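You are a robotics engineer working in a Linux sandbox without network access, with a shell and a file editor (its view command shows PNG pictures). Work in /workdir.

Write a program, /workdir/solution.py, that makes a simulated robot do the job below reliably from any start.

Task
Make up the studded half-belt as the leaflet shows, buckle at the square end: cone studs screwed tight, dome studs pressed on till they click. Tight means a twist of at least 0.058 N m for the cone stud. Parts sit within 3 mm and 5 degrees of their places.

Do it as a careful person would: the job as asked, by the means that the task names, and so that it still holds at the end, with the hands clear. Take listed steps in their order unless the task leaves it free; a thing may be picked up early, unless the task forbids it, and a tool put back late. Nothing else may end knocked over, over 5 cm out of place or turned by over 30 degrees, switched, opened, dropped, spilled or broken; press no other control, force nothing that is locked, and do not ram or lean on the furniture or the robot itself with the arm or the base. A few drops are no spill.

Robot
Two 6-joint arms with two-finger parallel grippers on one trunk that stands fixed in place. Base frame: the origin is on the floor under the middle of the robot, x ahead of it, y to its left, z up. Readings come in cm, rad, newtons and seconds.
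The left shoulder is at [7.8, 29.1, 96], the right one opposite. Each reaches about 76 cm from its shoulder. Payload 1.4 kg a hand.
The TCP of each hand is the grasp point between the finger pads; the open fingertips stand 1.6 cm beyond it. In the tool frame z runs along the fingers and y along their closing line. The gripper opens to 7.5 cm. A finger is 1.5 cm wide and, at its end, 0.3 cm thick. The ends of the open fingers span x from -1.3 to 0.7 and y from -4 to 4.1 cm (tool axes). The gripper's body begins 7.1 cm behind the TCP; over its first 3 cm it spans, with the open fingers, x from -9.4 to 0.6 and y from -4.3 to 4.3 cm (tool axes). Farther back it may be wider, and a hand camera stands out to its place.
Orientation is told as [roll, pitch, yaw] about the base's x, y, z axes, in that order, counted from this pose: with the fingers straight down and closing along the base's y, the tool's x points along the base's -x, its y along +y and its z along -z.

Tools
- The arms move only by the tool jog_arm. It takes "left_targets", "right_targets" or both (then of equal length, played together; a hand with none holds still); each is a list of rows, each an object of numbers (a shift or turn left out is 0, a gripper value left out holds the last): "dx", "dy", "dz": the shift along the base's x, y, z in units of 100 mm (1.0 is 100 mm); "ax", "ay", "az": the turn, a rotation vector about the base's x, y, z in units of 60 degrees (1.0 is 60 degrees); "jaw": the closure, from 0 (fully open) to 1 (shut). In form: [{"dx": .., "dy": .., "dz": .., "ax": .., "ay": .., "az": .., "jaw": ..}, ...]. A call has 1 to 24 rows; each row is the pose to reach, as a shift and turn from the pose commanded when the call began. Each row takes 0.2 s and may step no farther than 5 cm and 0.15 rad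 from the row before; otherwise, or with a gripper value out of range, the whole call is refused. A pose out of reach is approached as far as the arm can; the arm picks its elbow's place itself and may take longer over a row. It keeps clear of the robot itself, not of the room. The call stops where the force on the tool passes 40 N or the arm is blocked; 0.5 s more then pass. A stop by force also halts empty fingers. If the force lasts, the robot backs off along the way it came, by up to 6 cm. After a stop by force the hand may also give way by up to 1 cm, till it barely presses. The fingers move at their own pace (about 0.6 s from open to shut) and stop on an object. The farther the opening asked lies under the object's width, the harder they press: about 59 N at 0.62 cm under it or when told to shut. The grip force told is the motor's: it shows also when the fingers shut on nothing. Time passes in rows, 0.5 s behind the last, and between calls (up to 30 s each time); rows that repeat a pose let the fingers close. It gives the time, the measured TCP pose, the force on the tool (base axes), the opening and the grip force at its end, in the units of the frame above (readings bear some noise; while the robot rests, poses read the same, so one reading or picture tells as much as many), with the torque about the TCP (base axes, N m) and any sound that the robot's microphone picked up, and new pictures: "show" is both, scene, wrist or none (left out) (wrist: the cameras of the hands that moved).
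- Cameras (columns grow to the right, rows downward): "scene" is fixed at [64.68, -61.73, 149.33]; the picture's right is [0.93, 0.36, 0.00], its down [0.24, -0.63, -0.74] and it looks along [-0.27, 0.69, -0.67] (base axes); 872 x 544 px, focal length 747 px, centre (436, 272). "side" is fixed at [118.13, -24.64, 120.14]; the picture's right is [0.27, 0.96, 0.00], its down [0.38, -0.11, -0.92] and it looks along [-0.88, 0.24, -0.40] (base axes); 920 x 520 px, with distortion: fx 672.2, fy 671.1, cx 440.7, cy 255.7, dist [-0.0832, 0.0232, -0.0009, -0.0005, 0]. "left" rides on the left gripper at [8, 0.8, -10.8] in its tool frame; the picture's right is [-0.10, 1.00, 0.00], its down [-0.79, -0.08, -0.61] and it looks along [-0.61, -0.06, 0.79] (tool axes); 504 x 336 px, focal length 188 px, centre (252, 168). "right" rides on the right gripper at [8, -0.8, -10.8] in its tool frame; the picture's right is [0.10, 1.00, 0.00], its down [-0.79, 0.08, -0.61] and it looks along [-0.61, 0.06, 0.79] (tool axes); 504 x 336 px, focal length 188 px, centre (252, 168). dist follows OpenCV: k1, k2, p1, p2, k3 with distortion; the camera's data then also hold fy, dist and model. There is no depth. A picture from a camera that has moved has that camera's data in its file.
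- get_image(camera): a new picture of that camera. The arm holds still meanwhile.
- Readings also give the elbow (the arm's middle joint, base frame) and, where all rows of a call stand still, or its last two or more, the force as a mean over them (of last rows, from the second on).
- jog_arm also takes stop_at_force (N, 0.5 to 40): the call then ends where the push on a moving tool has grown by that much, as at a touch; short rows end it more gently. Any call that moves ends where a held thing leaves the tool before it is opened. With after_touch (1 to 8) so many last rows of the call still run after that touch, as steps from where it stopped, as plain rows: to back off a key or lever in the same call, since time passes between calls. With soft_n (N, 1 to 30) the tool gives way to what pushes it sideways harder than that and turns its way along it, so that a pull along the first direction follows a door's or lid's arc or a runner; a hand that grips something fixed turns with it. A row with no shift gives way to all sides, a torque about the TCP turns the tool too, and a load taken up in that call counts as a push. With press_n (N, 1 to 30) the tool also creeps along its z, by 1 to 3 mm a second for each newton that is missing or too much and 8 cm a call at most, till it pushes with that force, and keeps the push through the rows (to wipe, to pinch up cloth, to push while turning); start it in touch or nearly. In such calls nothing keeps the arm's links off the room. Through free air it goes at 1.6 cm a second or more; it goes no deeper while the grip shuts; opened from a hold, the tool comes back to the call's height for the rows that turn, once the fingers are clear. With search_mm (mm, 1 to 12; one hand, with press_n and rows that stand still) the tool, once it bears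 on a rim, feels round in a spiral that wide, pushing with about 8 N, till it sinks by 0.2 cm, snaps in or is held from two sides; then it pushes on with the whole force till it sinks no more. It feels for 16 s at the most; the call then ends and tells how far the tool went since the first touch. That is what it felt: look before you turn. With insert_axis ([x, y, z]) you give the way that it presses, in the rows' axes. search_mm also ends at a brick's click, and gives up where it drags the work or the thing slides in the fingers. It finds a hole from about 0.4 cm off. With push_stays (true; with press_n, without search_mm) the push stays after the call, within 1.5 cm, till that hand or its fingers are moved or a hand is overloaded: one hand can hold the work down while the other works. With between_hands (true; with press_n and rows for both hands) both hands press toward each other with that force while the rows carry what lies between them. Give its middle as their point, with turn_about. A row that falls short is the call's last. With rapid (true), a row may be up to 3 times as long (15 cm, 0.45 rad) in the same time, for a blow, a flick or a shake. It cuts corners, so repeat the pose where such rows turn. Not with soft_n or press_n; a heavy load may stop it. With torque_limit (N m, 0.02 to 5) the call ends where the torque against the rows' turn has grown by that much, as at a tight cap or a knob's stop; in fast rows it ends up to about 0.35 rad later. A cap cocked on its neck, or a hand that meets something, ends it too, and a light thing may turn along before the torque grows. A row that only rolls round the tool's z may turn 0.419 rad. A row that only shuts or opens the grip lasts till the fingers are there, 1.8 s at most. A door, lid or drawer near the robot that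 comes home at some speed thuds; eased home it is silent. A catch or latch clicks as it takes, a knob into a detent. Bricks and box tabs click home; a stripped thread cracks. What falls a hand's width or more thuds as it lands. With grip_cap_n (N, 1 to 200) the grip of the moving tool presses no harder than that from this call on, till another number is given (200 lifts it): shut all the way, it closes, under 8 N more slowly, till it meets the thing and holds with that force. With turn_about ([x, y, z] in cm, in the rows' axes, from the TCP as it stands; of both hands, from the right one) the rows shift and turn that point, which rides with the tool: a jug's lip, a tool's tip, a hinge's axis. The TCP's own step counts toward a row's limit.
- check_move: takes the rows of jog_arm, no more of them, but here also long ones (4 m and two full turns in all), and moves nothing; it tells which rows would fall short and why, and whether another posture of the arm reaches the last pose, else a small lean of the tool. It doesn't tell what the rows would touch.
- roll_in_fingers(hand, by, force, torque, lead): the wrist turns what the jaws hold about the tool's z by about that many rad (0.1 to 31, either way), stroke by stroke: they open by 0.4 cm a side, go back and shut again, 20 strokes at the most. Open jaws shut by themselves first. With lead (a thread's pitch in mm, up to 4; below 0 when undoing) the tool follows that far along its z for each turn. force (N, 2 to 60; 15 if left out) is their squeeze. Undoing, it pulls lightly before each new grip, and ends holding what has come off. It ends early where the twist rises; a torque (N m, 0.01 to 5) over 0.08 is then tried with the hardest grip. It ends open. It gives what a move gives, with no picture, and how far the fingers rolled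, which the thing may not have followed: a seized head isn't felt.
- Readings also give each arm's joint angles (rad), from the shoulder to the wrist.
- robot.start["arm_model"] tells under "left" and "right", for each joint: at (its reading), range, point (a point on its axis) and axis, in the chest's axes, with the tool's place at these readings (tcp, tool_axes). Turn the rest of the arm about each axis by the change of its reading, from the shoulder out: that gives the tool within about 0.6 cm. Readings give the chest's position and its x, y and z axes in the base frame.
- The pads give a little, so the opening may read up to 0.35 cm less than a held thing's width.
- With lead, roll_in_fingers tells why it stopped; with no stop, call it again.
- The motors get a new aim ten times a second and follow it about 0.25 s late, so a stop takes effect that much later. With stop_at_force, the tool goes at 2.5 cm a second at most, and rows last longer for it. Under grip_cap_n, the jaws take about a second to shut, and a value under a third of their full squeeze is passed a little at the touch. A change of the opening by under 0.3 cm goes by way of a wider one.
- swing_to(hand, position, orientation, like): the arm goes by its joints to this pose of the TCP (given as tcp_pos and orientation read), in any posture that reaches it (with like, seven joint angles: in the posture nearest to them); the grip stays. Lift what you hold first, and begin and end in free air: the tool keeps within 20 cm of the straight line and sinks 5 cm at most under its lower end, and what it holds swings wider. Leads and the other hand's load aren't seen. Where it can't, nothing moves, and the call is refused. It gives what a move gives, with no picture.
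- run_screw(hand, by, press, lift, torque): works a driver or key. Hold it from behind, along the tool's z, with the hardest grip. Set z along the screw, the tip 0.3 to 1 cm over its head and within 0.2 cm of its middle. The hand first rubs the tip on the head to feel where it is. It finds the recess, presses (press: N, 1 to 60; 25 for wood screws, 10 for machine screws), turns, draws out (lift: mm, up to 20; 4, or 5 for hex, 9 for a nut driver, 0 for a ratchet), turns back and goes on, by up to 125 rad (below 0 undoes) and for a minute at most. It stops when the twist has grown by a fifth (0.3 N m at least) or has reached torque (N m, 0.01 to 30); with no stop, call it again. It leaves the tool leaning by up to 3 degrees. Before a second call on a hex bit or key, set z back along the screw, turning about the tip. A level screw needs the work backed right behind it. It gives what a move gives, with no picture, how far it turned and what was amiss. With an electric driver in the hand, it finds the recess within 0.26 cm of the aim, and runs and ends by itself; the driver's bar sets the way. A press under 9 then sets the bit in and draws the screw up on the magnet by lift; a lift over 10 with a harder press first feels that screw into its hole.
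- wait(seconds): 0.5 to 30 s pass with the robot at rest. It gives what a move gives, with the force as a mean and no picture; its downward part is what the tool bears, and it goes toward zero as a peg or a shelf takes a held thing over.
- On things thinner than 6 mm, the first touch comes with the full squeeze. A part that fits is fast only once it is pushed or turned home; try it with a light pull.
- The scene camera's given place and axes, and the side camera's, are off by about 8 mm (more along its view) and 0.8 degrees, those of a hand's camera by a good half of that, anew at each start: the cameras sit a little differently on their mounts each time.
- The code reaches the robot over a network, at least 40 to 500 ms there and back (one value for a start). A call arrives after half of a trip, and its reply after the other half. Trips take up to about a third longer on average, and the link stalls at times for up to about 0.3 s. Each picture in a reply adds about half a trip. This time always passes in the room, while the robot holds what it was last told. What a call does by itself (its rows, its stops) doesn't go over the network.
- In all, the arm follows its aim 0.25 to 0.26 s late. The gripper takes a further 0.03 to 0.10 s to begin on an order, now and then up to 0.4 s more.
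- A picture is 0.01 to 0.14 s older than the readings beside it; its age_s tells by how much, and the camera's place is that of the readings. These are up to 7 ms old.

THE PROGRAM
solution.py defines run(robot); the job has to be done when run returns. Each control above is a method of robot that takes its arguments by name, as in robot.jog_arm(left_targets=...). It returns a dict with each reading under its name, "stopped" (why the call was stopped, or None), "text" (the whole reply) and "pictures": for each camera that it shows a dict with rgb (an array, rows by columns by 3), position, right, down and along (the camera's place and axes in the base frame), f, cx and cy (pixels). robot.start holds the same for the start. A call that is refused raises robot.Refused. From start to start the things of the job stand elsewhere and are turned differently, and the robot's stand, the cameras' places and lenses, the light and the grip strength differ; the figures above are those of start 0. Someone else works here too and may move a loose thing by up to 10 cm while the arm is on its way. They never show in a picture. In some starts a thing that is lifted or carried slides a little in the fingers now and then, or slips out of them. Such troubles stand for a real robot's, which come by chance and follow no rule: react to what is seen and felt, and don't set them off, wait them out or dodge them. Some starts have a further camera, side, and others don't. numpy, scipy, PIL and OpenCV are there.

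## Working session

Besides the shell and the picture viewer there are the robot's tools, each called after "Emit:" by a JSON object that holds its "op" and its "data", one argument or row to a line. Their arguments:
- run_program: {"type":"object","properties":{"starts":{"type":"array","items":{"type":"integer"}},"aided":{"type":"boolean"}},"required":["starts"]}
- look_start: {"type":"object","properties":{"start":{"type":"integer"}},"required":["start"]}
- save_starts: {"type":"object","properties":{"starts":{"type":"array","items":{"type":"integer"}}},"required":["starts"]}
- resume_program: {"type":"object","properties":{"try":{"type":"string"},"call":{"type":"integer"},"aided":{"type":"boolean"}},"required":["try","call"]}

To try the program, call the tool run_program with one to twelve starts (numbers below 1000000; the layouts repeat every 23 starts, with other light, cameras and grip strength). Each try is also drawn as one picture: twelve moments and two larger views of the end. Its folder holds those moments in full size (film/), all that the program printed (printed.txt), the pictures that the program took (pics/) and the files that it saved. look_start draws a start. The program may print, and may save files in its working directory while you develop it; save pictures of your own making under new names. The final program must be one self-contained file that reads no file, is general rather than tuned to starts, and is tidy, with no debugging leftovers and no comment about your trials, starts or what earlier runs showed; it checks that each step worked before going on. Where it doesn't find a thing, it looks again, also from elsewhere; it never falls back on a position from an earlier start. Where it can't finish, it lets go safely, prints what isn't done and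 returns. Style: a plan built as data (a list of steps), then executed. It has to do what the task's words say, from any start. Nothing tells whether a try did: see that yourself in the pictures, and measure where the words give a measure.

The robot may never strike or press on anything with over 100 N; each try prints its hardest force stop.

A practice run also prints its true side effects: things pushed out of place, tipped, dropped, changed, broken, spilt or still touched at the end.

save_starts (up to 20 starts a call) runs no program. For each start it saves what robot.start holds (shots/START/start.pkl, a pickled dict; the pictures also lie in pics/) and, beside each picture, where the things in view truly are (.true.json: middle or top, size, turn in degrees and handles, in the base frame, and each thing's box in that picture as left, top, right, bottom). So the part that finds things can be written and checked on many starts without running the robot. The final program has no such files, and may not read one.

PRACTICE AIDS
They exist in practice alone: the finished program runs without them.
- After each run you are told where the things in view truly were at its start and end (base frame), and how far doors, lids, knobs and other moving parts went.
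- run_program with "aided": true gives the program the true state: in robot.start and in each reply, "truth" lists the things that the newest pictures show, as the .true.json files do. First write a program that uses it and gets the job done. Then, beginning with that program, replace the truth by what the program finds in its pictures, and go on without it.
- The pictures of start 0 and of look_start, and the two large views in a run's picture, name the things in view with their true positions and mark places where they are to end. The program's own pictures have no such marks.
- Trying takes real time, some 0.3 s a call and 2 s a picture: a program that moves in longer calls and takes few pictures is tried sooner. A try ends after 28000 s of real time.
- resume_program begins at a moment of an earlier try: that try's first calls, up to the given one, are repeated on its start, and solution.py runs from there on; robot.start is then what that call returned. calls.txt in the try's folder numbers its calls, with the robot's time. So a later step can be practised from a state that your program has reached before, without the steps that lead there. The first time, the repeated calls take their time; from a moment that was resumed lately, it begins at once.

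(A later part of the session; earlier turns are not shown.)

```bash
cd /workdir/src && cat geom.py shapes.py
```

```text
import itertools

import cv2
import numpy as np
from scipy.spatial import ConvexHull
from scipy.spatial.transform import Rotation

# ---------------------------------------------------------------- poses

DEG = np.pi / 180
UP = np.array([0.0, 0.0, 1.0])
DOWN = np.diag([-1.0, 1.0, -1.0])


def rot(vector):
    return Rotation.from_rotvec(np.asarray(vector, float)).as_matrix()


def rotvec(R):
    return Rotation.from_matrix(R).as_rotvec()


def norm(v):
    return np.linalg.norm(v, axis=-1)


def bearing(v):
    return np.arctan2(v[1], v[0])


def tool_axes(yaw, pitch=0.0, roll=0.0):
    """Axes of a hand whose wrist leans toward its camera by pitch and whose closing line slopes by roll."""
    return Rotation.from_euler("ZXY", [yaw, roll, -pitch]).as_matrix() @ DOWN


class Pose:
    """A place and axes, with the poses that ride along when it moves."""

    def __init__(self, p=(0, 0, 0), R=np.eye(3)):
        self.p, self.R, self.riders = np.array(p, float), np.array(R, float), []

    def __matmul__(self, other):
        return Pose(self.at(other.p), self.R @ other.R)

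    def inverse(self):
        return Pose(-self.p @ self.R, self.R.T)

    def at(self, local):
        return np.asarray(local, float) @ self.R.T + self.p

    def local(self, point):
        return (np.asarray(point, float) - self.p) @ self.R

    def shifted(self, shift=0.0):
        return Pose(self.p + shift, self.R)

    def turned(self, vector, about):
        return Pose(about + rot(vector) @ (self.p - about), rot(vector) @ self.R)

    @property
    def yaw(self):
        return bearing(self.R[:, 0])

    @property
    def tilt(self):
        return np.arccos(np.clip(self.R[2, 2], -1, 1))

    def family(self):
        return [self] + [member for rider in self.riders for member in rider.family()]

    def move_to(self, pose):
        change = pose @ self.inverse()
        change.R = rot(rotvec(change.R))
        for member in self.family():
            member.p, member.R = change.at(member.p), change.R @ member.R


# ---------------------------------------------------------------- arm geometry

UPPER_ARM, FOREARM, FOREARM_BEND = 26.4, np.hypot(24.5, 6.0), np.arctan2(6.0, 24.5)
SHOULDER_OFFSET, WRIST_LINK, WRIST_TO_TCP = 2.0, 7.4, np.array([4.4, 0.0, 16.63])
JOINT_RANGE = np.array([[-2.58, 3.01], [-1.535, 2.059], [0.035, 3.054], [-1.535, 1.535], [0.035, 3.106], [-2.059, 2.059]])


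def arm_root(side):
    return np.array([6.0, 30.0 * side, 96.0])


def inverse_kinematics(side, pose):
    """Joint angles for a tool pose in the base frame, and how many cm of reach are to spare."""
    wrist = pose.p - pose.R @ WRIST_TO_TCP - arm_root(side)
    azimuth = bearing(wrist)
    lean, sway, twist = Rotation.from_matrix(rot(-azimuth * UP) @ pose.R @ DOWN).as_euler("YXZ") * [-1, 1, 1]
    out = norm(wrist[:2]) - SHOULDER_OFFSET - WRIST_LINK * np.sin(lean)
    high = wrist[2] + WRIST_LINK * np.cos(lean)
    span = np.hypot(out, high)
    bend = np.arccos(np.clip((span ** 2 - UPPER_ARM ** 2 - FOREARM ** 2) / (2 * UPPER_ARM * FOREARM), -1, 1))
    shoulder = np.arctan2(out, high) - np.arctan2(FOREARM * np.sin(bend), UPPER_ARM + FOREARM * np.cos(bend))
    elbow = bend + FOREARM_BEND
    q = [-azimuth * side, shoulder, elbow, np.pi - lean - shoulder - elbow, np.pi / 2 + sway * side, twist * side]
    return np.array(q), UPPER_ARM + FOREARM - span


def forward_kinematics(side, q):
    """Tool pose in the base frame, and a point on each joint's axis with its direction."""
    plane = rot(-q[0] * side * UP)
    slope = q[1] + q[2] - FOREARM_BEND
    link = plane @ rot([0, q[1] + q[2] + q[3] - np.pi, 0])
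    flange = link @ rot([(q[4] - np.pi / 2) * side, 0, 0])
    points = np.cumsum([arm_root(side), plane[:, 0] * SHOULDER_OFFSET,
                        plane @ [np.sin(q[1]), 0, np.cos(q[1])] * UPPER_ARM,
                        plane @ [np.sin(slope), 0, np.cos(slope)] * FOREARM,
                        -link[:, 2] * WRIST_LINK, np.zeros(3)], 0)
    axes = np.array([-side * UP, plane[:, 1], plane[:, 1], plane[:, 1], link[:, 0] * side, flange[:, 2] * side])
    R = flange @ rot(q[5] * side * UP) @ DOWN
    return Pose(points[5] + R @ WRIST_TO_TCP, R), points, axes
from geom import *

# ---------------------------------------------------------------- what the things look like (cm)

POSTS = (-11.2, -7.0, -3.4, 0.0, 3.4, 7.0, 11.2)
POST_TOPS = (2.81, 2.51, 2.27, 2.27, 2.27, 2.51, 2.81)
POST_RADII = (0.238, 0.238, 0.172, 0.172, 0.172, 0.238, 0.238)
MAT_TOP, BACKING_TOP, FILLER_TOP, FACE_TOP, WASHER_TOP, REST_TOP = 0.37, 0.78, 1.38, 1.73, 2.02, 1.17

# Colours as log(red / green), log(green / blue) and 0.4 log(green), counted from the mat's grey
GREY, BLACK, BENCH, WOOD = (0.0, 0.0, 0.0), (0.0, 0.0, -0.35), (-0.39, 0.03, 0.15), (0.22, 0.3, 0.21)
TAN, WINE, CREAM, SLATE = (0.33, 0.42, 0.24), (0.47, 0.08, 0.04), (0.08, 0.25, 0.39), (0.05, 0.06, 0.05)
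STEEL, PEWTER = (0.0, 0.04, 0.26), (-0.08, 0.04, 0.15)
BRASS, POST_BRASS, GILT = (0.06, 0.8, 0.02), (0.5, 1.1, 0.0), (0.19, 0.75, 0.18)
USUAL_GREY = np.array([0.03, 0.03, 1.8])
OUTLINE, DARK_LINE, LIGHT_LINE, RIM = range(4)


def circle(radius, z, count):
    a = np.arange(count) * 2 * np.pi / count
    return np.c_[radius * np.cos(a), radius * np.sin(a), np.full(count, z)]


def rounded(x0, x1, half, z, r0=0.0, r1=0.0, arc=8):
    """Corners, anticlockwise, of a rectangle whose ends have the corner radii r0 and r1."""
    centres = [(x1 - r1, r1 - half, r1), (x1 - r1, half - r1, r1), (x0 + r0, half - r0, r0), (x0 + r0, r0 - half, r0)]
    return np.array([(x + r * np.cos(a), y + r * np.sin(a), z) for i, (x, y, r) in enumerate(centres)
                     for a in np.linspace(i - 1, i, arc if r else 1) * np.pi / 2])


def trace(corners, step, closed=True):
    """Evenly spaced points along a line of corners, and the stride that leads from each to the next."""
    corners = np.vstack([corners, corners[:1]]) if closed else np.asarray(corners)
    run = np.r_[0, np.cumsum(norm(np.diff(corners, axis=0)))]
    marks = np.arange(step / 2, run[-1] - step / 4, step)
    a, b = (np.stack([np.interp(marks + d * step, run, c) for c in corners.T], 1) for d in (-0.1, 0.1))
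    return (a + b) / 2, (b - a) * 5


class Solid:
    """A convex piece of a thing."""

    def __init__(self, corners, colour, side_colour=None):
        self.corners, self.colour = np.array(corners, float), colour
        self.planes = np.unique(ConvexHull(self.corners).equations.round(5), axis=0)
        self.colours = np.where(np.abs(self.planes[:, 2:3]) > 0.5, colour, side_colour or colour)


class Shape:
    """The solids of a thing, and the edges and lines by which it is measured."""

    def __init__(self):
        self.solids, self.plates, self.lines, self.rounds = [], [], [], []

    def block(self, low, high):
        self.solids.append(Solid(list(itertools.product(*zip(low, high))), BLACK))
        return self

    def plate(self, x0, x1, half, z0, z1, colour, r0=0.0, r1=0.0, shade=-0.3):
        self.plates.append((*trace(rounded(x0, x1, half, z1, r0, r1), 0.2), z1 - z0))
        corners = np.vstack([rounded(x0, x1, half, z, r0, r1, 4) for z in (z0, z1)])
        self.solids.append(Solid(corners, colour, (0.7 * colour[0], colour[1], shade)))
        return self

    def line(self, corners, kind, step=0.2, closed=True):
        self.lines.append((*trace(corners, step, closed), kind))
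        return self

    def holes(self, places, radius, z):
        for x in places:
            self.line(circle(radius, z, 24) + [x, 0, 0], RIM, 0.12)
        return self

    def turned(self, profile, colour, x=0.0):
        self.rounds.append(np.vstack([circle(r, z, 36) for r, z in profile]) + [x, 0, 0])
        self.solids.append(Solid(np.vstack([circle(r, z, 12) for r, z in profile]) + [x, 0, 0], colour))
        return self

    def skin(self):
        """Points all over the shape, for keeping clear of it."""
        rims = [points[::2] - drop * UP for points, _, thick in self.plates for drop in (0, thick)]
        return np.vstack([solid.corners for solid in self.solids] + rims)

    def wire(self, path):
        for a, b in zip(path, path[1:]):
            ends = [circle(0.22, z, 6) + [*end, 0] for end in (a, b) for z in (0.08, 0.52)]
            self.solids.append(Solid(np.vstack(ends), STEEL))
        return self


def belt_shape():
    shape = Shape().plate(-17.8, 16.8, 2.01, MAT_TOP, BACKING_TOP, TAN, 0.4, 2.0)
    shape.line(rounded(-17.44, 16.43, 1.65, BACKING_TOP, 0.0, 1.64), DARK_LINE)
    for x, top, r in zip(POSTS, POST_TOPS, POST_RADII):
        shape.turned([(r, BACKING_TOP), (r, top - 0.11), (r - 0.1, top)], STEEL if r > 0.2 else POST_BRASS, x)
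    return shape


def tab_shape(wire):
    shape = Shape().plate(-3.63, 4.0, 1.81, 0, 0.6, WINE, 0.3, 0.3)
    return shape.line(rounded(-3.25, 3.65, 1.45, 0.6), LIGHT_LINE).holes((-2.1, 2.1), 0.283, 0.6).wire(wire)


def rest_shape(*bars):
    shape = Shape()
    shape.solids.append(Solid(list(itertools.product(bars, (-0.5, 0.5), (0, 0.5))), WOOD))
    for x in bars:
        shape.plate(x - 0.6, x + 0.6, 3.0, 0, REST_TOP, WOOD, shade=-0.1)
    return shape


def finger_shape(side):
    """A finger whose pad lies at y = 0. Each section gives z, the x of its back and front, and its thickness."""
    sections = [(1.6, -0.49, 0.66, 0.27), (-1.3, -2.8, 0.71, 0.77), (-3.8, -4.62, 0.76, 1.79), (-7.1, -7.2, 0.8, 2.75)]
    shape = Shape()
    for pair in zip(sections, sections[1:]):
        shape.solids.append(Solid([(x, y * side, z) for z, back, front, thick in pair
                                   for x, y in ((back, 0), (back, 0.25), (front, 0), (front, thick))], BLACK))
        if pair[1] != sections[-1]:
            shape.rounds.append(shape.solids[-1].corners)
    return shape


WIRES = {"buckle tab": [(-3.6, -2.3), (-7.0, -2.35), (-7.45, -1.8), (-7.45, 0), (-3.8, 0), (-7.45, 0), (-7.45, 1.8),
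                        (-7.0, 2.35), (-3.6, 2.3)],
         "ring tab": [(-4.0 - 2.4 * np.sin(a), 2.4 * np.cos(a)) for a in np.linspace(-0.2, np.pi + 0.2, 8)]}
ROUND = ("rosette washer", "cone stud", "dome stud")
SHAPES = {
    "mat": Shape().plate(-21.48, 21.48, 4.98, 0, MAT_TOP, GREY),
    "backing strap": belt_shape(),
    "buckle tab": tab_shape(WIRES["buckle tab"]),
    "ring tab": tab_shape(WIRES["ring tab"]),
    "filler strip": Shape().plate(-4.93, 4.93, 1.84, 0, 0.6, CREAM, 0.35, 0.35).holes(POSTS[2:5], 0.23, 0.6),
    "face strap": (Shape().plate(-12.6, 12.6, 2.0, 0, 0.35, SLATE, 0.8, 0.8)
                   .line(rounded(-12.24, 12.24, 1.65, 0.35, 0.45, 0.45), LIGHT_LINE)
                   .holes(POSTS[2:5], 0.23, 0.35).holes(POSTS[:2] + POSTS[5:], 0.287, 0.35)),
    "rosette washer": Shape().turned([(1.21, 0), (1.21, 0.29)], GILT).holes((0,), 0.272, 0.29),
    "cone stud": Shape().turned([(0.687, 0), (0.687, 0.84), (0.118, 2.0)], PEWTER),
    "dome stud": Shape().turned([(0.765, 0)] + [(0.765 * np.cos(a), 0.63 + 0.585 * np.sin(a))
                                                for a in np.linspace(0, 1.4, 5)], BRASS),
    "tab rest": rest_shape(-3.75, 3.75),
    "filler rest": rest_shape(-2.45, 2.45),
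    "face rest": rest_shape(-9.0, 9.0),
    "washer rest": Shape().plate(-4.99, 4.99, 0.79, 0, REST_TOP, WOOD, shade=-0.1),
    "first finger": finger_shape(-1),
    "second finger": finger_shape(1),
    "hand": (Shape().block((-9.4, -5.0, -11.0), (0.6, 5.0, -7.1)).block((-8.5, -4.0, -20.0), (0.0, 4.0, -11.0))
             .block((0.0, -2.2, -14.0), (9.0, 2.2, -11.3))),
    "camera": Shape().block((-1.2, -1.2, -2.5), (1.2, 1.2, -0.01)),
}


class Thing(Pose):
    """A thing in the room, with the covariance of its place and turn."""

    def __init__(self, kind, pose=Pose()):
        super().__init__(pose.p, pose.R)
        self.kind, self.shape = kind, SHAPES[kind]
        self.cov, self.match = np.zeros((6, 6)), None

    @property
    def corners(self):
        return self.at(np.vstack([solid.corners for solid in self.shape.solids]))

    def distance(self, points):
        """About how far each point is outside the thing."""
        points = self.local(points)
        return np.min([(points @ s.planes[:, :3].T + s.planes[:, 3]).max(-1) for s in self.shape.solids], 0)


def spread(shift, turn, axes=np.eye(3)):
    """Covariance of a pose from its spreads (cm, degrees) along the given axes."""
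    root = np.kron(np.eye(2), axes) * np.r_[np.broadcast_to(shift, 3), np.broadcast_to(turn, 3) * DEG]
    return root @ root.T
```

```bash
cd /workdir/src && cat vis.py survey.py
```

```text
from shapes import *

# ---------------------------------------------------------------- measuring poses in pictures


def sample(image, uv, mode=cv2.INTER_LINEAR):
    grid = np.clip(uv, -1e4, 1e4).reshape(len(uv), -1, 2).astype(np.float32)
    return cv2.remap(image, grid, None, mode, borderMode=cv2.BORDER_REPLICATE).reshape(uv.shape[:-1] + image.shape[2:])


class View(Pose):
    """A picture, the pose of its camera and the things that may show in it."""

    def __init__(self, picture, pose, things=()):
        super().__init__(pose.p, pose.R)
        self.things = list(things)
        self.f, self.centre = picture["f"], np.array([picture["cx"], picture["cy"]]) - 0.5
        self.rgb = np.asarray(picture["rgb"], np.float32)
        red, green, blue = cv2.split(np.log(cv2.GaussianBlur(self.rgb, (0, 0), 0.6) + 6))
        self.colour = cv2.merge([red - green, green - blue, 0.4 * green])
        glare = np.clip((green - 5.25) / 0.15, 0, 1) * np.clip(3 - np.abs(red - green - 0.07) / 0.05, 0, 1)
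        self.gilded = self.colour + glare[..., None] * ((USUAL_GREY + GILT).astype(np.float32) - self.colour)
        self.size = np.array(self.rgb.shape[1::-1])
        self.hidden = np.zeros(self.rgb.shape[:2], np.uint8)

    def project(self, points):
        c = self.local(points)
        return c[..., :2] / np.maximum(c[..., 2:], 0.01) * self.f + self.centre

    def rays(self, uv):
        xy = (np.asarray(uv, float) - self.centre) / self.f
        return np.concatenate([xy, np.ones_like(xy[..., :1])], -1) @ self.R.T

    def shows(self, uv):
        ij = np.clip(np.rint(uv), 0, self.size - 1).astype(int)
        return ((uv > 3) & (uv < self.size - 4)).all(-1) & (self.hidden[ij[..., 1], ij[..., 0]] == 0)

    def flow(self, points):
        """Pixels that each point moves for each cm that it moves in the room (n x 2 x 3)."""
        c = self.local(points)[:, :, None]
        return (self.R.T[:2] - c[:, :2] / c[:, 2:] * self.R[:, 2]) * self.f / c[:, 2:]

    def cast(self, uv):
        """Depth, colour and number of the first thing on the ray through each pixel."""
        depth, colour, owner = np.full(len(uv), np.inf), np.tile(BENCH, (len(uv), 1)), np.full(len(uv), -1)
        rays, (u, v) = self.rays(uv), uv.T.copy()
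        for number, thing in enumerate(self.things):
            eye = thing.local(self.p)
            for solid in thing.shape.solids:
                box = self.project(thing.at(solid.corners))
                (u0, v0), (u1, v1) = box.min(0), box.max(0)
                rows = np.flatnonzero((u > u0) & (u < u1) & (v > v0) & (v < v1))
                if len(rows):
                    rate = solid.planes[:, :3] @ (rays[rows] @ thing.R).T + 1e-12
                    meet = -(solid.planes[:, :3] @ eye + solid.planes[:, 3])[:, None] / rate
                    entry = np.where(rate < 0, meet, -np.inf)
                    near = entry.max(0)
                    hit = (near < np.where(rate > 0, meet, np.inf).min(0)) & (near > 0) & (near < depth[rows])
                    rows = rows[hit]
                    depth[rows], colour[rows], owner[rows] = near[hit], solid.colours[entry[:, hit].argmax(0)], number
        return depth, colour, owner


def edge_points(view, thing):
    """Rows of point, stride and kind along a thing's edges as the view sees them, in the thing's own frame."""
    eye, runs = thing.local(view.p), list(thing.shape.lines)
    for points, strides, thick in thing.shape.plates:
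        facing = np.cross(strides, eye - points)[:, 2] < 0
        runs += [(points, strides, OUTLINE), (points[facing] - thick * UP, strides[facing], OUTLINE)]
    for points in thing.shape.rounds:
        uv = view.project(thing.at(points))
        if np.abs(uv - view.centre).max() < view.size[0]:
            hull = cv2.convexHull(uv.astype(np.float32), clockwise=True, returnPoints=False)[:, 0]
            runs.append((*trace(points[hull], 0.1), OUTLINE))
    return np.vstack([np.zeros((0, 7))] + [np.c_[p, s, np.full(len(p), kind)] for p, s, kind in runs])


class Edges:
    """The points on the edges of some things that a view should show."""

    def __init__(self, view, things, spacing=2.0):
        rows = [edge_points(view, thing) for thing in things]
        self.view = view
        self.owner = np.concatenate([np.full(len(r), view.things.index(t)) for r, t in zip(rows, things)])
        self.own, self.kind = np.vstack(rows)[:, :3], np.vstack(rows)[:, 6]
        self.uv = view.project(self.points())
        stride = view.project(np.vstack([t.at(r[:, :3] + 0.1 * r[:, 3:6]) for r, t in zip(rows, things)])) - self.uv
        self.stride = 10 * norm(stride) + 1e-9
        self.normal = 10 * np.c_[-stride[:, 1], stride[:, 0]] / self.stride[:, None]
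        self.keep(view.shows(self.uv) & (np.arange(len(self.uv)) * 0.618 % 1 < self.stride / spacing))
        offsets = np.array([-2.4, -1.0, 1.0, 2.4])[:, None, None]
        depth, colour, owner = (a.reshape(4, len(self.uv), *a.shape[1:])
                                for a in view.cast((self.uv + offsets * self.normal).reshape(-1, 2)))
        self.contrast = (0.4 * (colour[0] - colour[3]) + 0.6 * (colour[1] - colour[2]))
        self.clean = (norm(colour[0] - colour[1]) < 0.01) & (norm(colour[2] - colour[3]) < 0.01)
        in_front = (depth[2] > 0.95 * view.local(self.points())[:, 2]) | (owner[2] == self.owner)
        outline = in_front & (norm(colour[1] - colour[2]) > 0.15) & (norm(self.contrast) > 0.15)
        self.keep((owner[1] == self.owner) & np.where(self.kind == OUTLINE, outline, (owner == self.owner).all(0)))

    def keep(self, rows):
        vars(self).update({name: value[rows] for name, value in vars(self).items() if name != "view"})

    def colours(self, uv):
        """The picture's colours at pixels near each point (... x n x 2); on a washer, glare counts as its gilding."""
        gilt = np.array([thing.kind == "rosette washer" for thing in self.view.things])[self.owner]
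        colours = sample(self.view.colour, uv)
        if gilt.any():
            colours[:, gilt] = sample(self.view.gilded, uv[:, gilt])
        return colours

    def points(self):
        points = self.own.copy()
        for number in np.unique(self.owner):
            points[self.owner == number] = self.view.things[number].at(self.own[self.owner == number])
        return points

    def flow(self, unknowns):
        """Pixels that each point moves for a unit step of each unknown (n x 2 x unknowns)."""
        points, parts = self.points(), []
        flow = self.view.flow(points)
        for unknown in unknowns:
            family = unknown.pose.family()
            moves = np.array([(t in family) - (self.view in family) for t in self.view.things])[self.owner]
            part, rows = np.zeros((len(points), 2, len(unknown.x))), moves != 0
            lever = np.cross((points[rows] - unknown.pose.p)[:, None], flow[rows])
            part[rows] = np.concatenate([flow[rows], lever], 2) @ unknown.basis * moves[rows, None, None]
            parts.append(part)
        return np.concatenate(parts, 2)

    def search(self, reach):
        """Finds, within reach pixels across each edge, the picture's edge that looks most like it."""
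        self.found, self.weight = self.uv, np.zeros(len(self.uv))
        if not len(self.uv):
            return self
        steps, kind = np.arange(-reach - 2, reach + 2.1, 0.5), self.kind[:, None]
        width = np.select([self.kind == OUTLINE, self.kind == RIM], [0.9, 0.4], np.clip(self.stride, 1, 6))
        along = np.c_[self.normal[:, 1], -self.normal[:, 0]] * width[:, None]
        across = self.uv[:, None] + steps[:, None] * self.normal[:, None]
        rgb = sum(sample(self.view.rgb, across + a * along[:, None], cv2.INTER_CUBIC) for a in np.linspace(-1, 1, 5)) / 5
        grey, slope = rgb.mean(2), rgb[:, 4:-2] - rgb[:, 2:-4] + 0.5 * (rgb[:, 5:-1] - rgb[:, 1:-5])
        ridge = grey[:, 3:-3] - (grey[:, :-6] + grey[:, 6:]) / 2
        strength = np.select([kind == DARK_LINE, kind == LIGHT_LINE, kind == RIM],
                             [-2 * ridge, ridge, slope.mean(2)], norm(slope) / np.sqrt(3))
        colour = self.colours(across.swapaxes(0, 1)).swapaxes(0, 1)
        change = colour[:, :-6] - colour[:, 6:]
        agreed = (change * self.contrast[:, None]).sum(2) / (norm(self.contrast)[:, None] + 1e-9)
        alike = np.clip(2.5 * agreed / (norm(change) + 1e-9) - 0.5, 0, 1) * np.clip(
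            4 * agreed / (norm(self.contrast)[:, None] + 0.1) - 0.5, 0, 1)
        a, b, c = strength[:, :-2], strength[:, 1:-1], strength[:, 2:]
        quality = (b >= a) * (b > c) * np.clip(b / 7 - 1, 0, 1) * np.where(kind == OUTLINE, alike, 1)[:, 1:-1]
        shift = steps[4:-4] + 0.25 * np.clip((c - a) / np.maximum(2 * b - a - c, 1e-6), -1, 1)
        best = np.arange(len(b)), np.argmax(quality * np.sqrt(np.abs(b)) * (1 - 0.5 * (steps[4:-4] / reach) ** 2), 1)
        self.found, self.weight = self.uv + shift[best][:, None] * self.normal, quality[best]
        return self

    def miss(self):
        return ((self.found - self.view.project(self.points())) * self.normal).sum(1)


class Unknown:
    """A pose that a fit may change, within what its covariance allows."""

    def __init__(self, pose, cov):
        values, vectors = np.linalg.eigh(cov)
        self.pose = pose
        self.basis = vectors[:, values > 1e-10] * np.sqrt(values[values > 1e-10])
        self.x, self.cov = np.zeros(self.basis.shape[1]), cov

    def step(self, change):
        self.x = self.x + change
        shift, turn = (self.basis @ change).reshape(2, 3)
        self.pose.move_to(Pose(self.pose.p + shift, rot(turn) @ self.pose.R))


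def align(views, things, unknown):
    """Brings one unknown pose to within a pixel or two, by a narrowing random search on colour contrasts."""
    if not things:
        return
    random, root = np.random.default_rng(0), 1.3 * np.eye(len(unknown.x))
    for level in range(5):
        sets = [e for e in (Edges(v, [t for t in things if t in v.things], 1.0) for v in views) if len(e.uv) > 5]
        for e in sets:
            e.keep((e.kind == OUTLINE) | (e.kind == RIM))
            J = np.einsum("ni,nik->nk", e.normal, e.flow([unknown])) @ root
            worth = np.sqrt((J @ np.linalg.inv(J.T @ J + 10 * np.eye(len(root))) * J).sum(1) + 1e-9) ** 1.5
            e.keep(random.choice(len(J), min(3 * len(J), 400), p=worth / worth.sum()) if len(J) else [])
        sets = [(e, e.flow([unknown])) for e in sets if len(e.uv) > 5]
        widths = [norm(np.einsum("ni,nik->nk", e.normal, flow) @ root) for e, flow in sets]
        if not sets or np.percentile(np.concatenate(widths), 90) < 0.9:
            return
        probes = []
        for (e, flow), width in zip(sets, widths):
            offset = (1.2 + np.minimum(width, 25) * random.uniform(0, 1, (2, len(width)))) * [[-1], [1]]
            offset[:, e.kind == RIM] = [[-1.2], [1.5]]
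            uv = e.uv + offset[..., None] * e.normal
            wanted = np.subtract(*e.view.cast(uv.reshape(-1, 2))[1].reshape(2, -1, 3))
            wanted[e.kind == RIM] = BLACK
            probes.append((e, uv, flow, wanted.astype(np.float32)))
        mean = 0.0
        for _ in range(3):
            tries = mean + random.standard_normal((300, len(root))) @ root.T
            score = -0.5 * norm(tries + unknown.x) ** 2
            for e, uv, flow, wanted in probes:
                moved = np.moveaxis(flow @ tries.T, 2, 0)
                change = e.colours(uv[0] + moved) - e.colours(uv[1] + moved)
                size = np.maximum(norm(change), 0.7 * norm(wanted) + 0.05) * np.maximum(norm(wanted), 0.5)
                score += 150 * (np.einsum("tnc,nc->tn", change, wanted) / size).mean(1)
            best = tries[np.argsort(-score)[:24]]
            mean = best[:12].mean(0)
            root = np.linalg.cholesky(0.85 * np.cov(best.T).reshape(len(root), -1) + 0.15 * root @ root.T)
        unknown.step(mean)


def refine(views, things, unknowns, stages=((3.0, 1.0), (2.0, 0.5), (1.5, 0.35))):
    """Moves the unknown poses till the things' edges lie on the pictures'; notes how well each thing matches."""
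    sizes = np.cumsum([0] + [len(u.x) for u in unknowns])
    for reach, width in stages:
        sets = [Edges(v, [t for t in things if t in v.things]).search(reach) for v in views]
        J = np.vstack([np.einsum("ni,nik->nk", e.normal, e.flow(unknowns)) for e in sets])
        trust = np.concatenate([e.weight * np.where(e.clean, 1, 0.3) for e in sets])
        for widen in (3, 2, 1, 1, 1):
            miss = np.concatenate([e.miss() for e in sets])
            weight = trust / (1 + (miss / (widen * width)) ** 2) ** 2 / (2 * width) ** 2
            cov = np.linalg.inv(J.T @ (J * weight[:, None]) + np.eye(sizes[-1]))
            change = cov @ (J.T @ (weight * miss) - np.concatenate([u.x for u in unknowns]))
            for unknown, a, b in zip(unknowns, sizes, sizes[1:]):
                unknown.step(change[a:b])
                unknown.cov = unknown.basis @ cov[a:b, a:b] @ unknown.basis.T
    hits = [(e.weight > 0.3) & (np.abs(e.miss()) < 1.0) for e in sets]
    for thing in things:
        mine = np.concatenate([h[e.owner == e.view.things.index(thing)] for e, h in zip(sets, hits) if thing in e.view.things])
        thing.match = mine.mean() if len(mine) >= 10 else None
    return sets
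from vis import *

# ---------------------------------------------------------------- finding things

SHEENS = {GILT: [(0.1, 0.5, 0.35), (0.26, 1.0, 0.07), (0.04, 0.15, 0.4)],
          BRASS: [(0.08, 1.1, -0.13), (0.05, 0.4, 0.2)], PEWTER: [(-0.11, 0.05, 0.0), (-0.02, 0.01, 0.33)]}
RESTS = {"buckle tab": ("tab rest", -1.64), "ring tab": ("tab rest", -1.16),
         "filler strip": ("filler rest", 0.0), "face strap": ("face rest", 0.0)}
KIT = {"buckle tab": 1, "ring tab": 1, "filler strip": 1, "face strap": 1, "rosette washer": 2, "dome stud": 3, "cone stud": 4}


def likeness(seen, colour, shadow=0.05):
    off = seen - colour
    off[..., 2] -= np.clip(off[..., 2], -shadow, 0)
    return np.exp(-0.5 * ((off / (0.1 + 0.2 * np.abs(colour))) ** 2).sum(-1))


def candidates(view, kind, foot, count):
    """Scored poses at a height where the picture has the colour and outline of such a thing, the likeliest first."""
    body, is_round = SHAPES[kind].solids[0], kind in ROUND
    top = body.corners[:, 2].max() * (0.5 if is_round else 1)
    cell = 0.25 if is_round else 0.5
    marks = np.arange(-42, 42, cell)
    grid = np.stack(np.meshgrid(marks, marks, [foot + top]), -1)[:, :, 0]
    uv = view.project(grid)
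    seen, shown = sample(view.colour, uv), view.shows(uv)
    expected = view.cast(uv.reshape(-1, 2))[1].reshape(seen.shape) if view.things else np.zeros_like(seen)
    on_mat = shown & (norm(expected) == 0)
    seen = seen - (np.median(seen[on_mat], 0) if view.things and on_mat.sum() > 200 else USUAL_GREY)
    explained = (likeness(seen, expected, 0.3) * shown).astype(np.float32)
    fit = np.max([likeness(seen, shade) for shade in [body.colour] + SHEENS.get(body.colour, [])], 0) * shown
    fit = (fit / (fit + explained + 0.1)).astype(np.float32)
    half, found = int((norm(body.corners[:, :2]).max() + 1.2) / cell), []
    for yaw in [0.0] if is_round else np.arange(0, np.pi, 2 / half):
        mask = np.zeros((2 * half + 1, 2 * half + 1), np.uint8)
        corners = (body.corners @ rot(yaw * UP).T)[:, :2] / cell + half
        cv2.fillConvexPoly(mask, cv2.convexHull(np.rint(corners * 16).astype(np.int32)), 1, shift=4)
        border = np.abs(cv2.distanceTransform(1 - mask, cv2.DIST_L2, 3) * cell - 0.7) < 0.4
        score = cv2.filter2D(fit, -1, mask / mask.sum()) * np.sqrt(np.abs(cv2.filter2D(explained, -1, border / border.sum())))
        for _ in range(count if is_round else 2):
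            i, j = np.unravel_index(score.argmax(), score.shape)
            found.append((score[i, j], Pose(grid[i, j] - top * UP, rot(yaw * UP))))
            cv2.circle(score, (int(j), int(i)), half - 2, 0, -1)
    poses = []
    for score, pose in sorted(found, key=lambda f: -f[0]):
        if score > 0.2 and all(norm(pose.p - other.p) > (1.2 if is_round else 3) for _, other in poses):
            poses.append((score, pose))
    return poses[:count]


def metal_shown(view, kind, pose):
    """The share of a tab's buckle or ring that shows as bright grey metal."""
    wire = trace(np.c_[WIRES[kind], np.full(len(WIRES[kind]), 0.4)], 0.3, closed=False)[0]
    leather = np.median(sample(view.colour, view.project(pose.at(circle(1.0, 0.6, 12)))), 0)
    seen = sample(view.colour, view.project(pose.at(wire)))
    return np.mean((norm(seen[:, :2] - USUAL_GREY[:2]) < 0.17) & (seen[:, 2] > leather[2] + 0.05))


def find(view, kind, feet, count=1):
    """Up to count things of a kind that the view shows besides those known, standing at one of some heights."""
    known, found = list(view.things), []
    ends = (0, np.pi) if kind in WIRES else (0,)
    for foot in feet:
        for (score, pose), end in itertools.product(candidates(view, kind, foot, count + 2), ends):
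            thing = Thing(kind, pose.turned(end * UP, pose.p))
            if kind in RESTS and foot == REST_TOP:
                thing.riders = [Thing(RESTS[kind][0], thing @ Pose([RESTS[kind][1], 0, -REST_TOP]))]
            view.things = known + thing.family()
            unknown = Unknown(thing, spread((0.2, 0.2, 0), 0) if kind in ROUND else spread((0.7, 0.7, 0), (0, 0, 6)))
            align([view], [thing], unknown)
            refine([view], [thing], [unknown])
            view.things, thing.cov = known, unknown.cov
            if kind in WIRES:
                metal = {other: metal_shown(view, other, thing) for other in WIRES}
                score = metal[kind] if metal[kind] == max(0.5, *metal.values()) else 0
            thing.score = score
            if score and (thing.match or 0) > 0.45:
                found.append((score + thing.match, thing))
    things = []
    for _, thing in sorted(found, key=lambda f: -f[0]):
        if all(norm(thing.p - other.p) > 1.2 for other in things):
            things.append(thing)
    return things[:count]


def camera_pose(picture):
    u, _, vt = np.linalg.svd(np.c_[picture["right"], picture["down"], picture["along"]])
    return Pose(picture["position"], u @ vt)


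def find_mat(picture):
    """The camera's pose in the work frame, which lies on the bench under the mat, with x toward the strap's round end."""
    for height in (74, 70, 78, 66, 82, 86):
        view, found = View(picture, camera_pose(picture).shifted([-50, 0, -height])), []
        for (_, pose), end in itertools.product(candidates(view, "backing strap", 0, 2), (0, np.pi)):
            pose = pose.turned(end * UP, pose.at([-0.5, 0, 0]))
            mat, strap = Thing("mat", pose), Thing("backing strap", pose)
            view.things, mat.riders = [mat, strap], [strap]
            both = Unknown(mat, spread(0.5, (0.8, 0.8, 1.5)) + spread((0, 0, 3), 0, view.R))
            align([view], view.things, both)
            refine([view], view.things, [both])
            if min(mat.match or 0, strap.match or 0) > 0.55:
                found.append((mat.match + strap.match, mat.inverse() @ view))
        if found:
            return max(found, key=lambda f: f[0])[1]
    return None


def find_washers(view):
    """The two washers and the bar that they lie on."""
    known, best = list(view.things), (1.6, [])
    for (_, a), (_, b) in itertools.combinations(candidates(view, "rosette washer", REST_TOP, 5), 2):
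        if 2.6 < norm(a.p - b.p) < 8:
            rest = Thing("washer rest", Pose((a.p + b.p) / 2 - REST_TOP * UP, rot(bearing(a.p - b.p) * UP)))
            group = [Thing("rosette washer", a), Thing("rosette washer", b), rest]
            view.things = known + group
            unknowns = [Unknown(t, spread((0.5, 0.5, 0), (0, 0, 4 * (t is rest)))) for t in group]
            for unknown in unknowns[::-1]:
                align([view], [unknown.pose], unknown)
            refine([view], group, unknowns)
            best = max(best, (sum(t.match or 0 for t in group), group), key=lambda f: f[0])
    view.things = known
    return best[1]


def find_kit(view):
    """Adds to the view the parts that are still missing, and the rests under them."""
    for kind, count in KIT.items():
        missing = count - sum(thing.kind == kind for thing in view.things)
        if missing:
            foot = REST_TOP if kind in RESTS else 0
            for thing in find_washers(view) if kind == "rosette washer" else find(view, kind, [foot], missing):
                view.things, thing.riders = view.things + thing.family(), []
```

```bash
cd /workdir/src && cat arm.py cell.py harness.py x1.py build.py
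```

```text
from survey import *

# ---------------------------------------------------------------- an arm

FULL_OPENING, FINGERTIP = 7.5, 1.65
LINK_MASSES = np.array([1.5, 1.0, 0.47, 0.4, 0.6])
# Spreads of what is learned about an arm: joint offsets, sag per N m, play, the root's pose and a local remainder
ERROR_SPREADS = np.repeat([0.04, 0.04, 0.003, 0.02, 0.002, 0.003, 2.5, 0.03, 0.1, 0.005], 3)


def hand_things(pose, opening, mount):
    fingers = [Thing(kind, pose @ Pose([0, side * opening / 2, 0])) for kind, side in (("first finger", -1), ("second finger", 1))]
    return [Thing("hand", pose), Thing("camera", pose @ mount)] + fingers


class Arm:
    """One arm. Its poses are true poses in the work frame; its readings' errors are learned from pictures."""

    def __init__(self, robot, name):
        self.robot, self.name, self.side = robot, name, 1 if name == "left" else -1
        self.base, self.held, self.play, self.last_seen = Pose(), None, np.zeros(6), np.zeros(6)
        self.errors, self.errors_cov = np.zeros(30), np.diag(ERROR_SPREADS ** 2)
        self.mount = self.read_pose(robot.start).inverse() @ camera_pose(robot.start["pictures"][name])
        self.tool, self.camera, *self.fingers = hand_things(Pose(), FULL_OPENING, self.mount)
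        self.tool.riders = [self.camera] + self.fingers
        self.take(robot.start)
        self.command = self.joints

    def read_pose(self, reply):
        return Pose(reply[self.name + "_tcp_pos"], Rotation.from_euler("xyz", reply[self.name + "_orientation"]).as_matrix() @ DOWN)

    def take(self, reply):
        self.reply, self.opening = reply, reply[self.name + "_grip_width"]
        self.joints = inverse_kinematics(self.side, self.read_pose(reply))[0]
        self.tool.move_to(self.model(self.joints)[0])
        for finger, side in zip(self.fingers, (-1, 1)):
            finger.move_to(self.tool @ Pose([0, side * self.opening / 2, 0]))

    def error_terms(self, q):
        """How each joint's error depends on the learned values, the true base, and the local remainder's weight."""
        pose, points, axes = forward_kinematics(self.side, q)
        centres = np.vstack([(points[1:4] + points[2:5]) / 2, points[5] + np.outer([3.5, 8.0], pose.R[:, 2])])
        moments = np.cross(centres - points[:, None], -0.0981 * UP) * LINK_MASSES[:, None]
        load = np.triu(np.einsum("jlk,jk->jl", moments, axes), -1).sum(1)
        base = self.base.turned(self.errors[21:24], self.base.at(arm_root(self.side))).shifted(self.errors[18:21])
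        return np.hstack([np.eye(6), np.diag(load), np.diag(self.play)]), base, np.exp(-norm(q - self.last_seen))

    def model(self, q):
        """The true tool pose at some joint readings, and its derivative by the learned values."""
        terms, base, nearness = self.error_terms(q)
        pose, points, axes = forward_kinematics(self.side, q + terms @ self.errors[:18])
        pose, points, axes = base @ pose, base.at(points), axes @ base.R.T
        by_joints = np.hstack([np.cross(axes, pose.p - points), axes]).T
        by_base = np.eye(6)
        by_base[:3, 3:] = np.cross(np.eye(3), pose.p - points[0]).T
        pose = pose.turned(nearness * self.errors[27:], pose.p).shifted(nearness * self.errors[24:27])
        return pose, np.hstack([by_joints @ terms, by_base, nearness * np.eye(6)])

    def solve(self, pose):
        """The joint readings that bring the tool to a true pose, and how many cm inside its reach that is."""
        q = inverse_kinematics(self.side, self.base.inverse() @ pose)[0]
        for _ in range(2):
            terms, base, nearness = self.error_terms(q)
            aim = pose.turned(-nearness * self.errors[27:], pose.p).shifted(-nearness * self.errors[24:27])
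            q, slack = inverse_kinematics(self.side, base.inverse() @ aim)
            q = q - terms @ self.errors[:18]
        room = np.minimum(q - JOINT_RANGE[:, 0], JOINT_RANGE[:, 1] - q).min()
        return q, min(slack, 6.4 * max(q[2] - FOREARM_BEND, 0) ** 2, 10 * room)

    def doubt(self):
        """Moves the local remainder to the present posture; gives the covariance of the tool's pose there."""
        fade = np.r_[np.ones(24), np.full(6, self.error_terms(self.joints)[2])]
        self.errors, self.last_seen = self.errors * fade, self.joints
        self.errors_cov = self.errors_cov * np.outer(fade, fade) + np.diag((1 - fade ** 2) * ERROR_SPREADS ** 2)
        J = self.model(self.joints)[1]
        return J @ self.errors_cov @ J.T + spread(0.12, 0.4)

    def learn(self, cov):
        """Takes in that the tool has been seen at its present pose, with this covariance."""
        before = self.errors
        for _ in range(3):
            pose, J = self.model(self.joints)
            off = np.r_[self.tool.p - pose.p, rotvec(self.tool.R @ pose.R.T)] + J @ (self.errors - before)
            gain = self.errors_cov @ J.T @ np.linalg.inv(J @ self.errors_cov @ J.T + 3 * cov + spread(0.04, 0.12))
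            self.errors = before + gain @ off
        self.errors_cov = self.errors_cov - gain @ J @ self.errors_cov

    def jog(self, path, opening=None, **options):
        """Commands the joints along a path; tells why the robot stopped, if it did."""
        steps = [self.command]
        for q in path:
            a, b = (forward_kinematics(self.side, end)[0] for end in (steps[-1], q))
            count = int(max(norm(b.p - a.p) / 3.5, norm(rotvec(b.R @ a.R.T)) / 0.11, np.abs(q - steps[-1]).max() / 0.14)) + 1
            steps += list(np.linspace(steps[-1], q, count + 1)[1:])
        show = options.pop("show", "none")
        for first in range(0, len(steps) - 1, 24):
            part = np.array(steps[first:first + 25])
            start, *poses = (forward_kinematics(self.side, q)[0] for q in part)
            rows = [dict(zip(("dx", "dy", "dz", "ax", "ay", "az"),
                             np.r_[(pose.p - start.p) / 10, rotvec(pose.R @ start.R.T) / (60 * DEG)].tolist())) for pose in poses]
            if opening is not None:
                rows[0]["jaw"] = float(np.clip(1 - opening / FULL_OPENING, 0, 1))
            reply = self.robot.jog_arm(**{self.name + "_targets": rows}, **options,
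                                       show=show if first + 25 >= len(steps) else "none")
            if reply["stopped"]:
                part = np.array([part[0], inverse_kinematics(self.side, self.read_pose(reply))[0]])
            for change in np.diff(part, axis=0):
                self.play = np.clip(self.play + change / 0.006, -1, 1)
            self.command = part[-1]
            self.take(reply)
            if reply["stopped"]:
                return reply["stopped"]
        return None

    def along(self, poses, opening=None, **options):
        """Moves through poses that are meant relative to where the tool now is."""
        lag = self.command - self.solve(self.tool)[0]
        return self.jog([self.solve(pose)[0] + lag for pose in poses], opening, **options)

    def slide(self, shift, step=1.0, opening=None, **options):
        count = int(norm(shift) / step) + 1
        return self.along([self.tool.shifted(shift * (i + 1) / count) for i in range(count)], opening, **options)

    def set_jaws(self, opening, force=200, **options):
        return self.jog([self.command], opening, grip_cap_n=force, **options)

    def run_in(self, goal, lag=0.0):
        """The last stretch to a pose: from above, each joint from the same side every time, so that its play repeats."""
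        q = self.solve(goal)[0]
        back = self.solve(goal.shifted(0.6 * UP))[0] - q
        back = np.where(np.abs(back) < 0.002, -1, np.sign(back)) * np.maximum(np.abs(back), [0.012] + [0.02] * 5)
        return [q + lag + share * back for share in (1, 1, 0.5, 0.15, 0, 0)]

    def correct(self, goal, **options):
        return self.jog(self.run_in(goal, self.command - self.solve(self.tool)[0]), **options)

    def travel(self, goal, opening=None, clear=4.8, **options):
        """Goes to a pose, keeping the hand and its load so high above the bench on the way."""
        outline = self.tool.local(np.vstack([thing.corners for thing in self.tool.family()]))
        ends = [self.solve(pose)[0] for pose in (self.tool, goal)]
        poses = [self.model(q)[0] for q in np.linspace(*ends, int(np.abs(ends[1] - ends[0]).max() / 0.12) + 2)]
        path = [self.solve(pose.shifted(max(0, clear - pose.at(outline)[:, 2].min()) * UP))[0] for pose in poses]
        self.command = (self.command + self.joints) / 2
        return self.jog(path[:1] + path + path[-1:] + self.run_in(goal), opening, **options)

    def park(self, **options):
        """Draws the arm back to its own side, out of the other's way and the scene camera's."""
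        start = forward_kinematics(self.side, self.command)[0]
        home = Pose([26, 40 * self.side, 99], tool_axes(0.45 * self.side))
        if norm(start.p - home.p) > 3:
            lifted = start.shifted(np.clip(home.p[2] - 12 - start.p[2], 0, 6) * UP)
            self.jog([inverse_kinematics(self.side, pose)[0] for pose in (lifted, home)], **options)

    def heading(self, point):
        return bearing(point - self.base.at(arm_root(self.side)))
from arm import *

# ---------------------------------------------------------------- the bench and what is on it


class Trouble(Exception):
    """A step did not work."""


def flat(shift, turn, thing):
    """The covariance of a thing that can only slide and turn on what it stands on."""
    return spread((shift, shift, 0), (0, 0, 0 if thing.kind in ROUND else turn))


class Bench:
    """Keeps track of the arms and of all things by the cameras."""

    def __init__(self, robot):
        self.robot, self.arms = robot, [Arm(robot, "left"), Arm(robot, "right")]
        self.mat, self.strap = Thing("mat"), Thing("backing strap")
        self.things, self.scene = [self.mat, self.strap], None
        self.strap.cov = flat(0.3, 1, self.strap)

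    def in_sight(self):
        return self.things + [thing for arm in self.arms for thing in [arm.tool] + arm.fingers]

    def standing(self):
        return [thing for thing in self.things if all(thing is not arm.held for arm in self.arms)]

    def picture(self, camera):
        return self.robot.get_image(camera=camera)["pictures"][camera]

    def survey(self):
        for arm in self.arms:
            arm.park()
        picture = self.picture("scene")
        self.scene = find_mat(picture)
        if self.scene is None:
            raise Trouble("the mat is not to be seen")
        base = self.scene @ camera_pose(picture).inverse()
        for arm in self.arms:
            arm.base = Pose(base.inverse().p, rot(-base.yaw * UP)).inverse()
            arm.take(arm.reply)
        view = View(picture, self.scene, self.things)
        find_kit(view)
        self.things = view.things
        for thing in self.things[2:]:
            thing.cov = flat(0.15, 1, thing)

    def calibrate(self, arm):
        """Learns where the arm's camera sits and how far off its readings are, from a few looks at the mat."""
        shots = []
        for height, swing, pitch, roll, opening in ((20, 0, 5, 0, 7.5), (15, 35, -5, 10, 4.5), (15, -35, 10, -10, 2.5)):
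            heading = arm.heading(self.mat.p)
            spot = self.mat.p - rot(heading * UP) @ [10, 0, -height]
            arm.travel(Pose(spot, tool_axes(heading + swing * DEG, pitch * DEG, roll * DEG)), opening, 13, show="wrist")
            shots.append((arm.reply, arm.play))
        hands = [hand_things(Pose(), reply[arm.name + "_grip_width"], arm.mount) for reply, _ in shots]
        views = [View(reply["pictures"][arm.name], arm.mount, hand[2:]) for (reply, _), hand in zip(shots, hands)]
        fingers, arm.mount.riders = [finger for view in views for finger in view.things], views
        mount = Unknown(arm.mount, spread((0.3, 0.3, 0.5), 0.45, arm.mount.R))
        align(views, fingers, mount)
        refine(views, fingers, [mount])
        arm.mount.riders = []
        arm.camera.move_to(arm.tool @ arm.mount)
        for reply, arm.play in shots:
            arm.take(reply)
            self.look(arm)

    def look(self, arm):
        """Measures the hand, its load and the things around in a picture of the hand's camera."""
        picture = arm.reply.get("pictures", {}).get(arm.name) or self.picture(arm.name)
        view, standing = View(picture, arm.camera, self.in_sight()), self.standing()
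        view.hidden[int(view.centre[1] + 0.27 * view.f):] = 1
        arm.camera.riders = [view]
        hand = Unknown(arm.tool, 2 * arm.doubt())
        loose = [Unknown(thing, thing.cov) for thing in standing if thing.cov.any()]
        unsure = [u for u in loose if np.trace(u.cov[:3, :3]) > 0.25 ** 2]
        sure = [thing for thing in standing if all(thing not in u.pose.family() for u in unsure)]
        if arm.held:
            grip = Unknown(arm.held, spread((0.25, 0.05, 0.25), (1.5, 2, 1.5), arm.tool.R))
            align([view], [arm.held], grip)
            refine([view], [arm.held], [grip])
        align([view], sure, hand)
        if unsure:
            refine([view], sure, [hand])
        for unknown in unsure:
            align([view], unknown.pose.family(), unknown)
        edges = refine([view], standing, [hand] + loose)[0]
        arm.camera.riders = []
        for unknown in loose:
            if (unknown.pose.match or 0) > 0.4:
                unknown.pose.cov = unknown.cov + flat(0.02, 0.1, unknown.pose)
            else:
                unknown.step(-unknown.x)
        arm.learn(hand.cov)
        return view

# ================= dev harness
import pickle, os, sys, time, traceback
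np.set_printoptions(precision=2, suppress=True, linewidth=220)
_out = None
def say(*a):
    global _out
    if _out is None: _out = open('out.txt', 'w')
    print(*[round(float(x), 2) if isinstance(x, (float, np.floating)) else x for x in a], file=_out, flush=True)
def extra(r):
    return ' | '.join(l for l in r['text'].split('\n') if not l.startswith(('left_', 'right_', 'chest', 't:', 'left joints', 'right joints', 'pictures')))
class Spy:
    def __init__(s, robot, n=0):
        s._r, s.start, s.Refused, s.n, s.log, s.truth = robot, robot.start, robot.Refused, n, [], robot.start.get('truth')
    def __getattr__(s, name):
        def f(**kw):
            s.n += 1
            r = getattr(s._r, name)(**kw)
            if r.get('truth') and r.get('pictures'): s.truth = r['truth']
            s.log.append((s.n, name, kw, {k: v for k, v in r.items() if k != 'pictures'}))
            e = extra(r)
            if e and name != 'get_image': say('   #%d' % s.n, e[:150])
            return r
        return f
def draw(view, sc=2):
    im = cv2.resize(np.ascontiguousarray(view.rgb[..., ::-1].astype(np.uint8)), None, fx=sc, fy=sc, interpolation=cv2.INTER_CUBIC)
    e = Edges(view, view.things).search(1.5)
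    for uv, w, m in zip(e.uv, e.weight, e.miss()):
        cv2.circle(im, tuple(int(round(k)) for k in (uv + .5) * sc - .5), 0, (255, 0, 0) if w < 0.3 else (0, 255, 0) if abs(m) < 0.5 else (0, 0, 255), -1)
    return im[:460] if view.size[0] < 600 else im
OFF = {'buckle tab': -1.8, 'ring tab': -1.25, 'backing strap': -0.5}
def true_frame(spy):
    if not hasattr(Spy, 'W'):
        L = pickle.load(open('/workdir/tmp/layouts.pkl', 'rb'))
        f = [t for t in spy.truth if t['name'] == 'filler strip'][0]['centre']
        i = min(L, key=lambda i: min(norm(p[:2] - f[:2]) for k, p, R in L[i]['things'] if k == 'filler strip'))
        k, p, R = L[i]['things'][0]
        Spy.W = Pose(p, rot(round(bearing(R[:, 0]) / (45 * DEG)) * 45 * DEG * UP)).inverse()
    return Spy.W
def truth(b, t):
    if not b.robot.truth: return ''
    W = true_frame(b.robot); own = Thing(t.kind).corners
    c = t.at([OFF.get(t.kind, 0), 0, (own[:, 2].max() + own[:, 2].min()) / 2])
    m = [x for x in b.robot.truth if x['name'] == t.kind]
    if not m: return ''
    x = min(m, key=lambda x: norm(W.at(x['centre']) - c))
    return f"[true-est {W.at(x['centre']) - c} foot {x['foot_top_z'][0] - 74:.1f} tilt {x.get('tilt')} yaw {x.get('yaw')}]"
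_look = Bench.look
def look(b, arm, *a, **k):
    before = arm.tool.shifted(); g0 = arm.held and arm.tool.inverse() @ arm.held; t = time.time()
    view = _look(b, arm, *a, **k)
    s = ''
    if arm.held:
        g = arm.tool.inverse() @ arm.held
        s = f'held {g.p - g0.p} {rotvec(g.R @ g0.R.T) / DEG} m={arm.held.match or 0:.2f} {truth(b, arm.held)}'
    low = [f'{t.kind}:{t.match:.1f}' for t in b.things if t.match is not None and t.match < 0.4]
    say(f'  look#{b.robot.n}', arm.name[0], arm.tool.p - before.p, round(norm(rotvec(arm.tool.R @ before.R.T)) / DEG, 1), s, *low)
    os.makedirs('v', exist_ok=True); cv2.imwrite(f'v/{b.robot.n:03d}{arm.name[0]}.jpg', draw(view), [1, 95, cv2.IMWRITE_JPEG_SAMPLING_FACTOR, cv2.IMWRITE_JPEG_SAMPLING_FACTOR_444])
    return view
Bench.look = look
class _P(pickle.Pickler):
    def persistent_id(s, o):
        if isinstance(o, Spy): return ('robot',)
        if isinstance(o, Shape): return ('shape', [k for k, v in SHAPES.items() if v is o][0])
        if isinstance(o, type) and globals().get(o.__name__) is o and o.__module__ == Pose.__module__: return ('class', o.__name__)
def checkpoint(b, tag=''):
    os.makedirs('ck', exist_ok=True)
    with open(f'ck/{b.robot.n}.pkl', 'wb') as f: _P(f).dump((b, getattr(Spy, 'W', None)))
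    say('checkpoint', b.robot.n, tag)
def restore(path, spy):
    class U(pickle.Unpickler):
        def persistent_load(s, k): return spy if k[0] == 'robot' else SHAPES[k[1]] if k[0] == 'shape' else globals()[k[1]]
    b, W = U(open(path, 'rb')).load()
    if W is not None: Spy.W = W
    return b
def run(robot):
    b = Bench(Spy(robot)); true_frame(b.robot); t = time.time()
    b.survey(); say([x.kind for x in b.things], time.time() - t)
    for arm in b.arms[::-1]:
        m = arm.mount.shifted()
        b.calibrate(arm); say(arm.mount.p - m.p, arm.mount.p, rotvec(arm.mount.R @ m.R.T) / DEG, arm.errors, time.time() - t)
        if arm.side < 0: arm.park()
    checkpoint(b)
import sys,re
mods=['geom','shapes','vis','survey','arm','cell','skills','job']
import os
mods=[m for m in mods if os.path.exists(f'/workdir/src/{m}.py')]
src=[re.sub(r'^from (%s) import \*\n\n?'%'|'.join(mods),'',open(f'/workdir/src/{m}.py').read(),flags=re.M) for m in mods]
s='\n\n'.join(src)
if len(sys.argv)>1:
    s+=open('/workdir/src/harness.py').read()+'\n'+'\n'.join(sys.argv[2:])+'\n'+open('/workdir/src/'+sys.argv[1]).read()
open('/workdir/solution.py','w').write(s); compile(s,'solution.py','exec'); print(len(s.split('\n')),'lines')
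```

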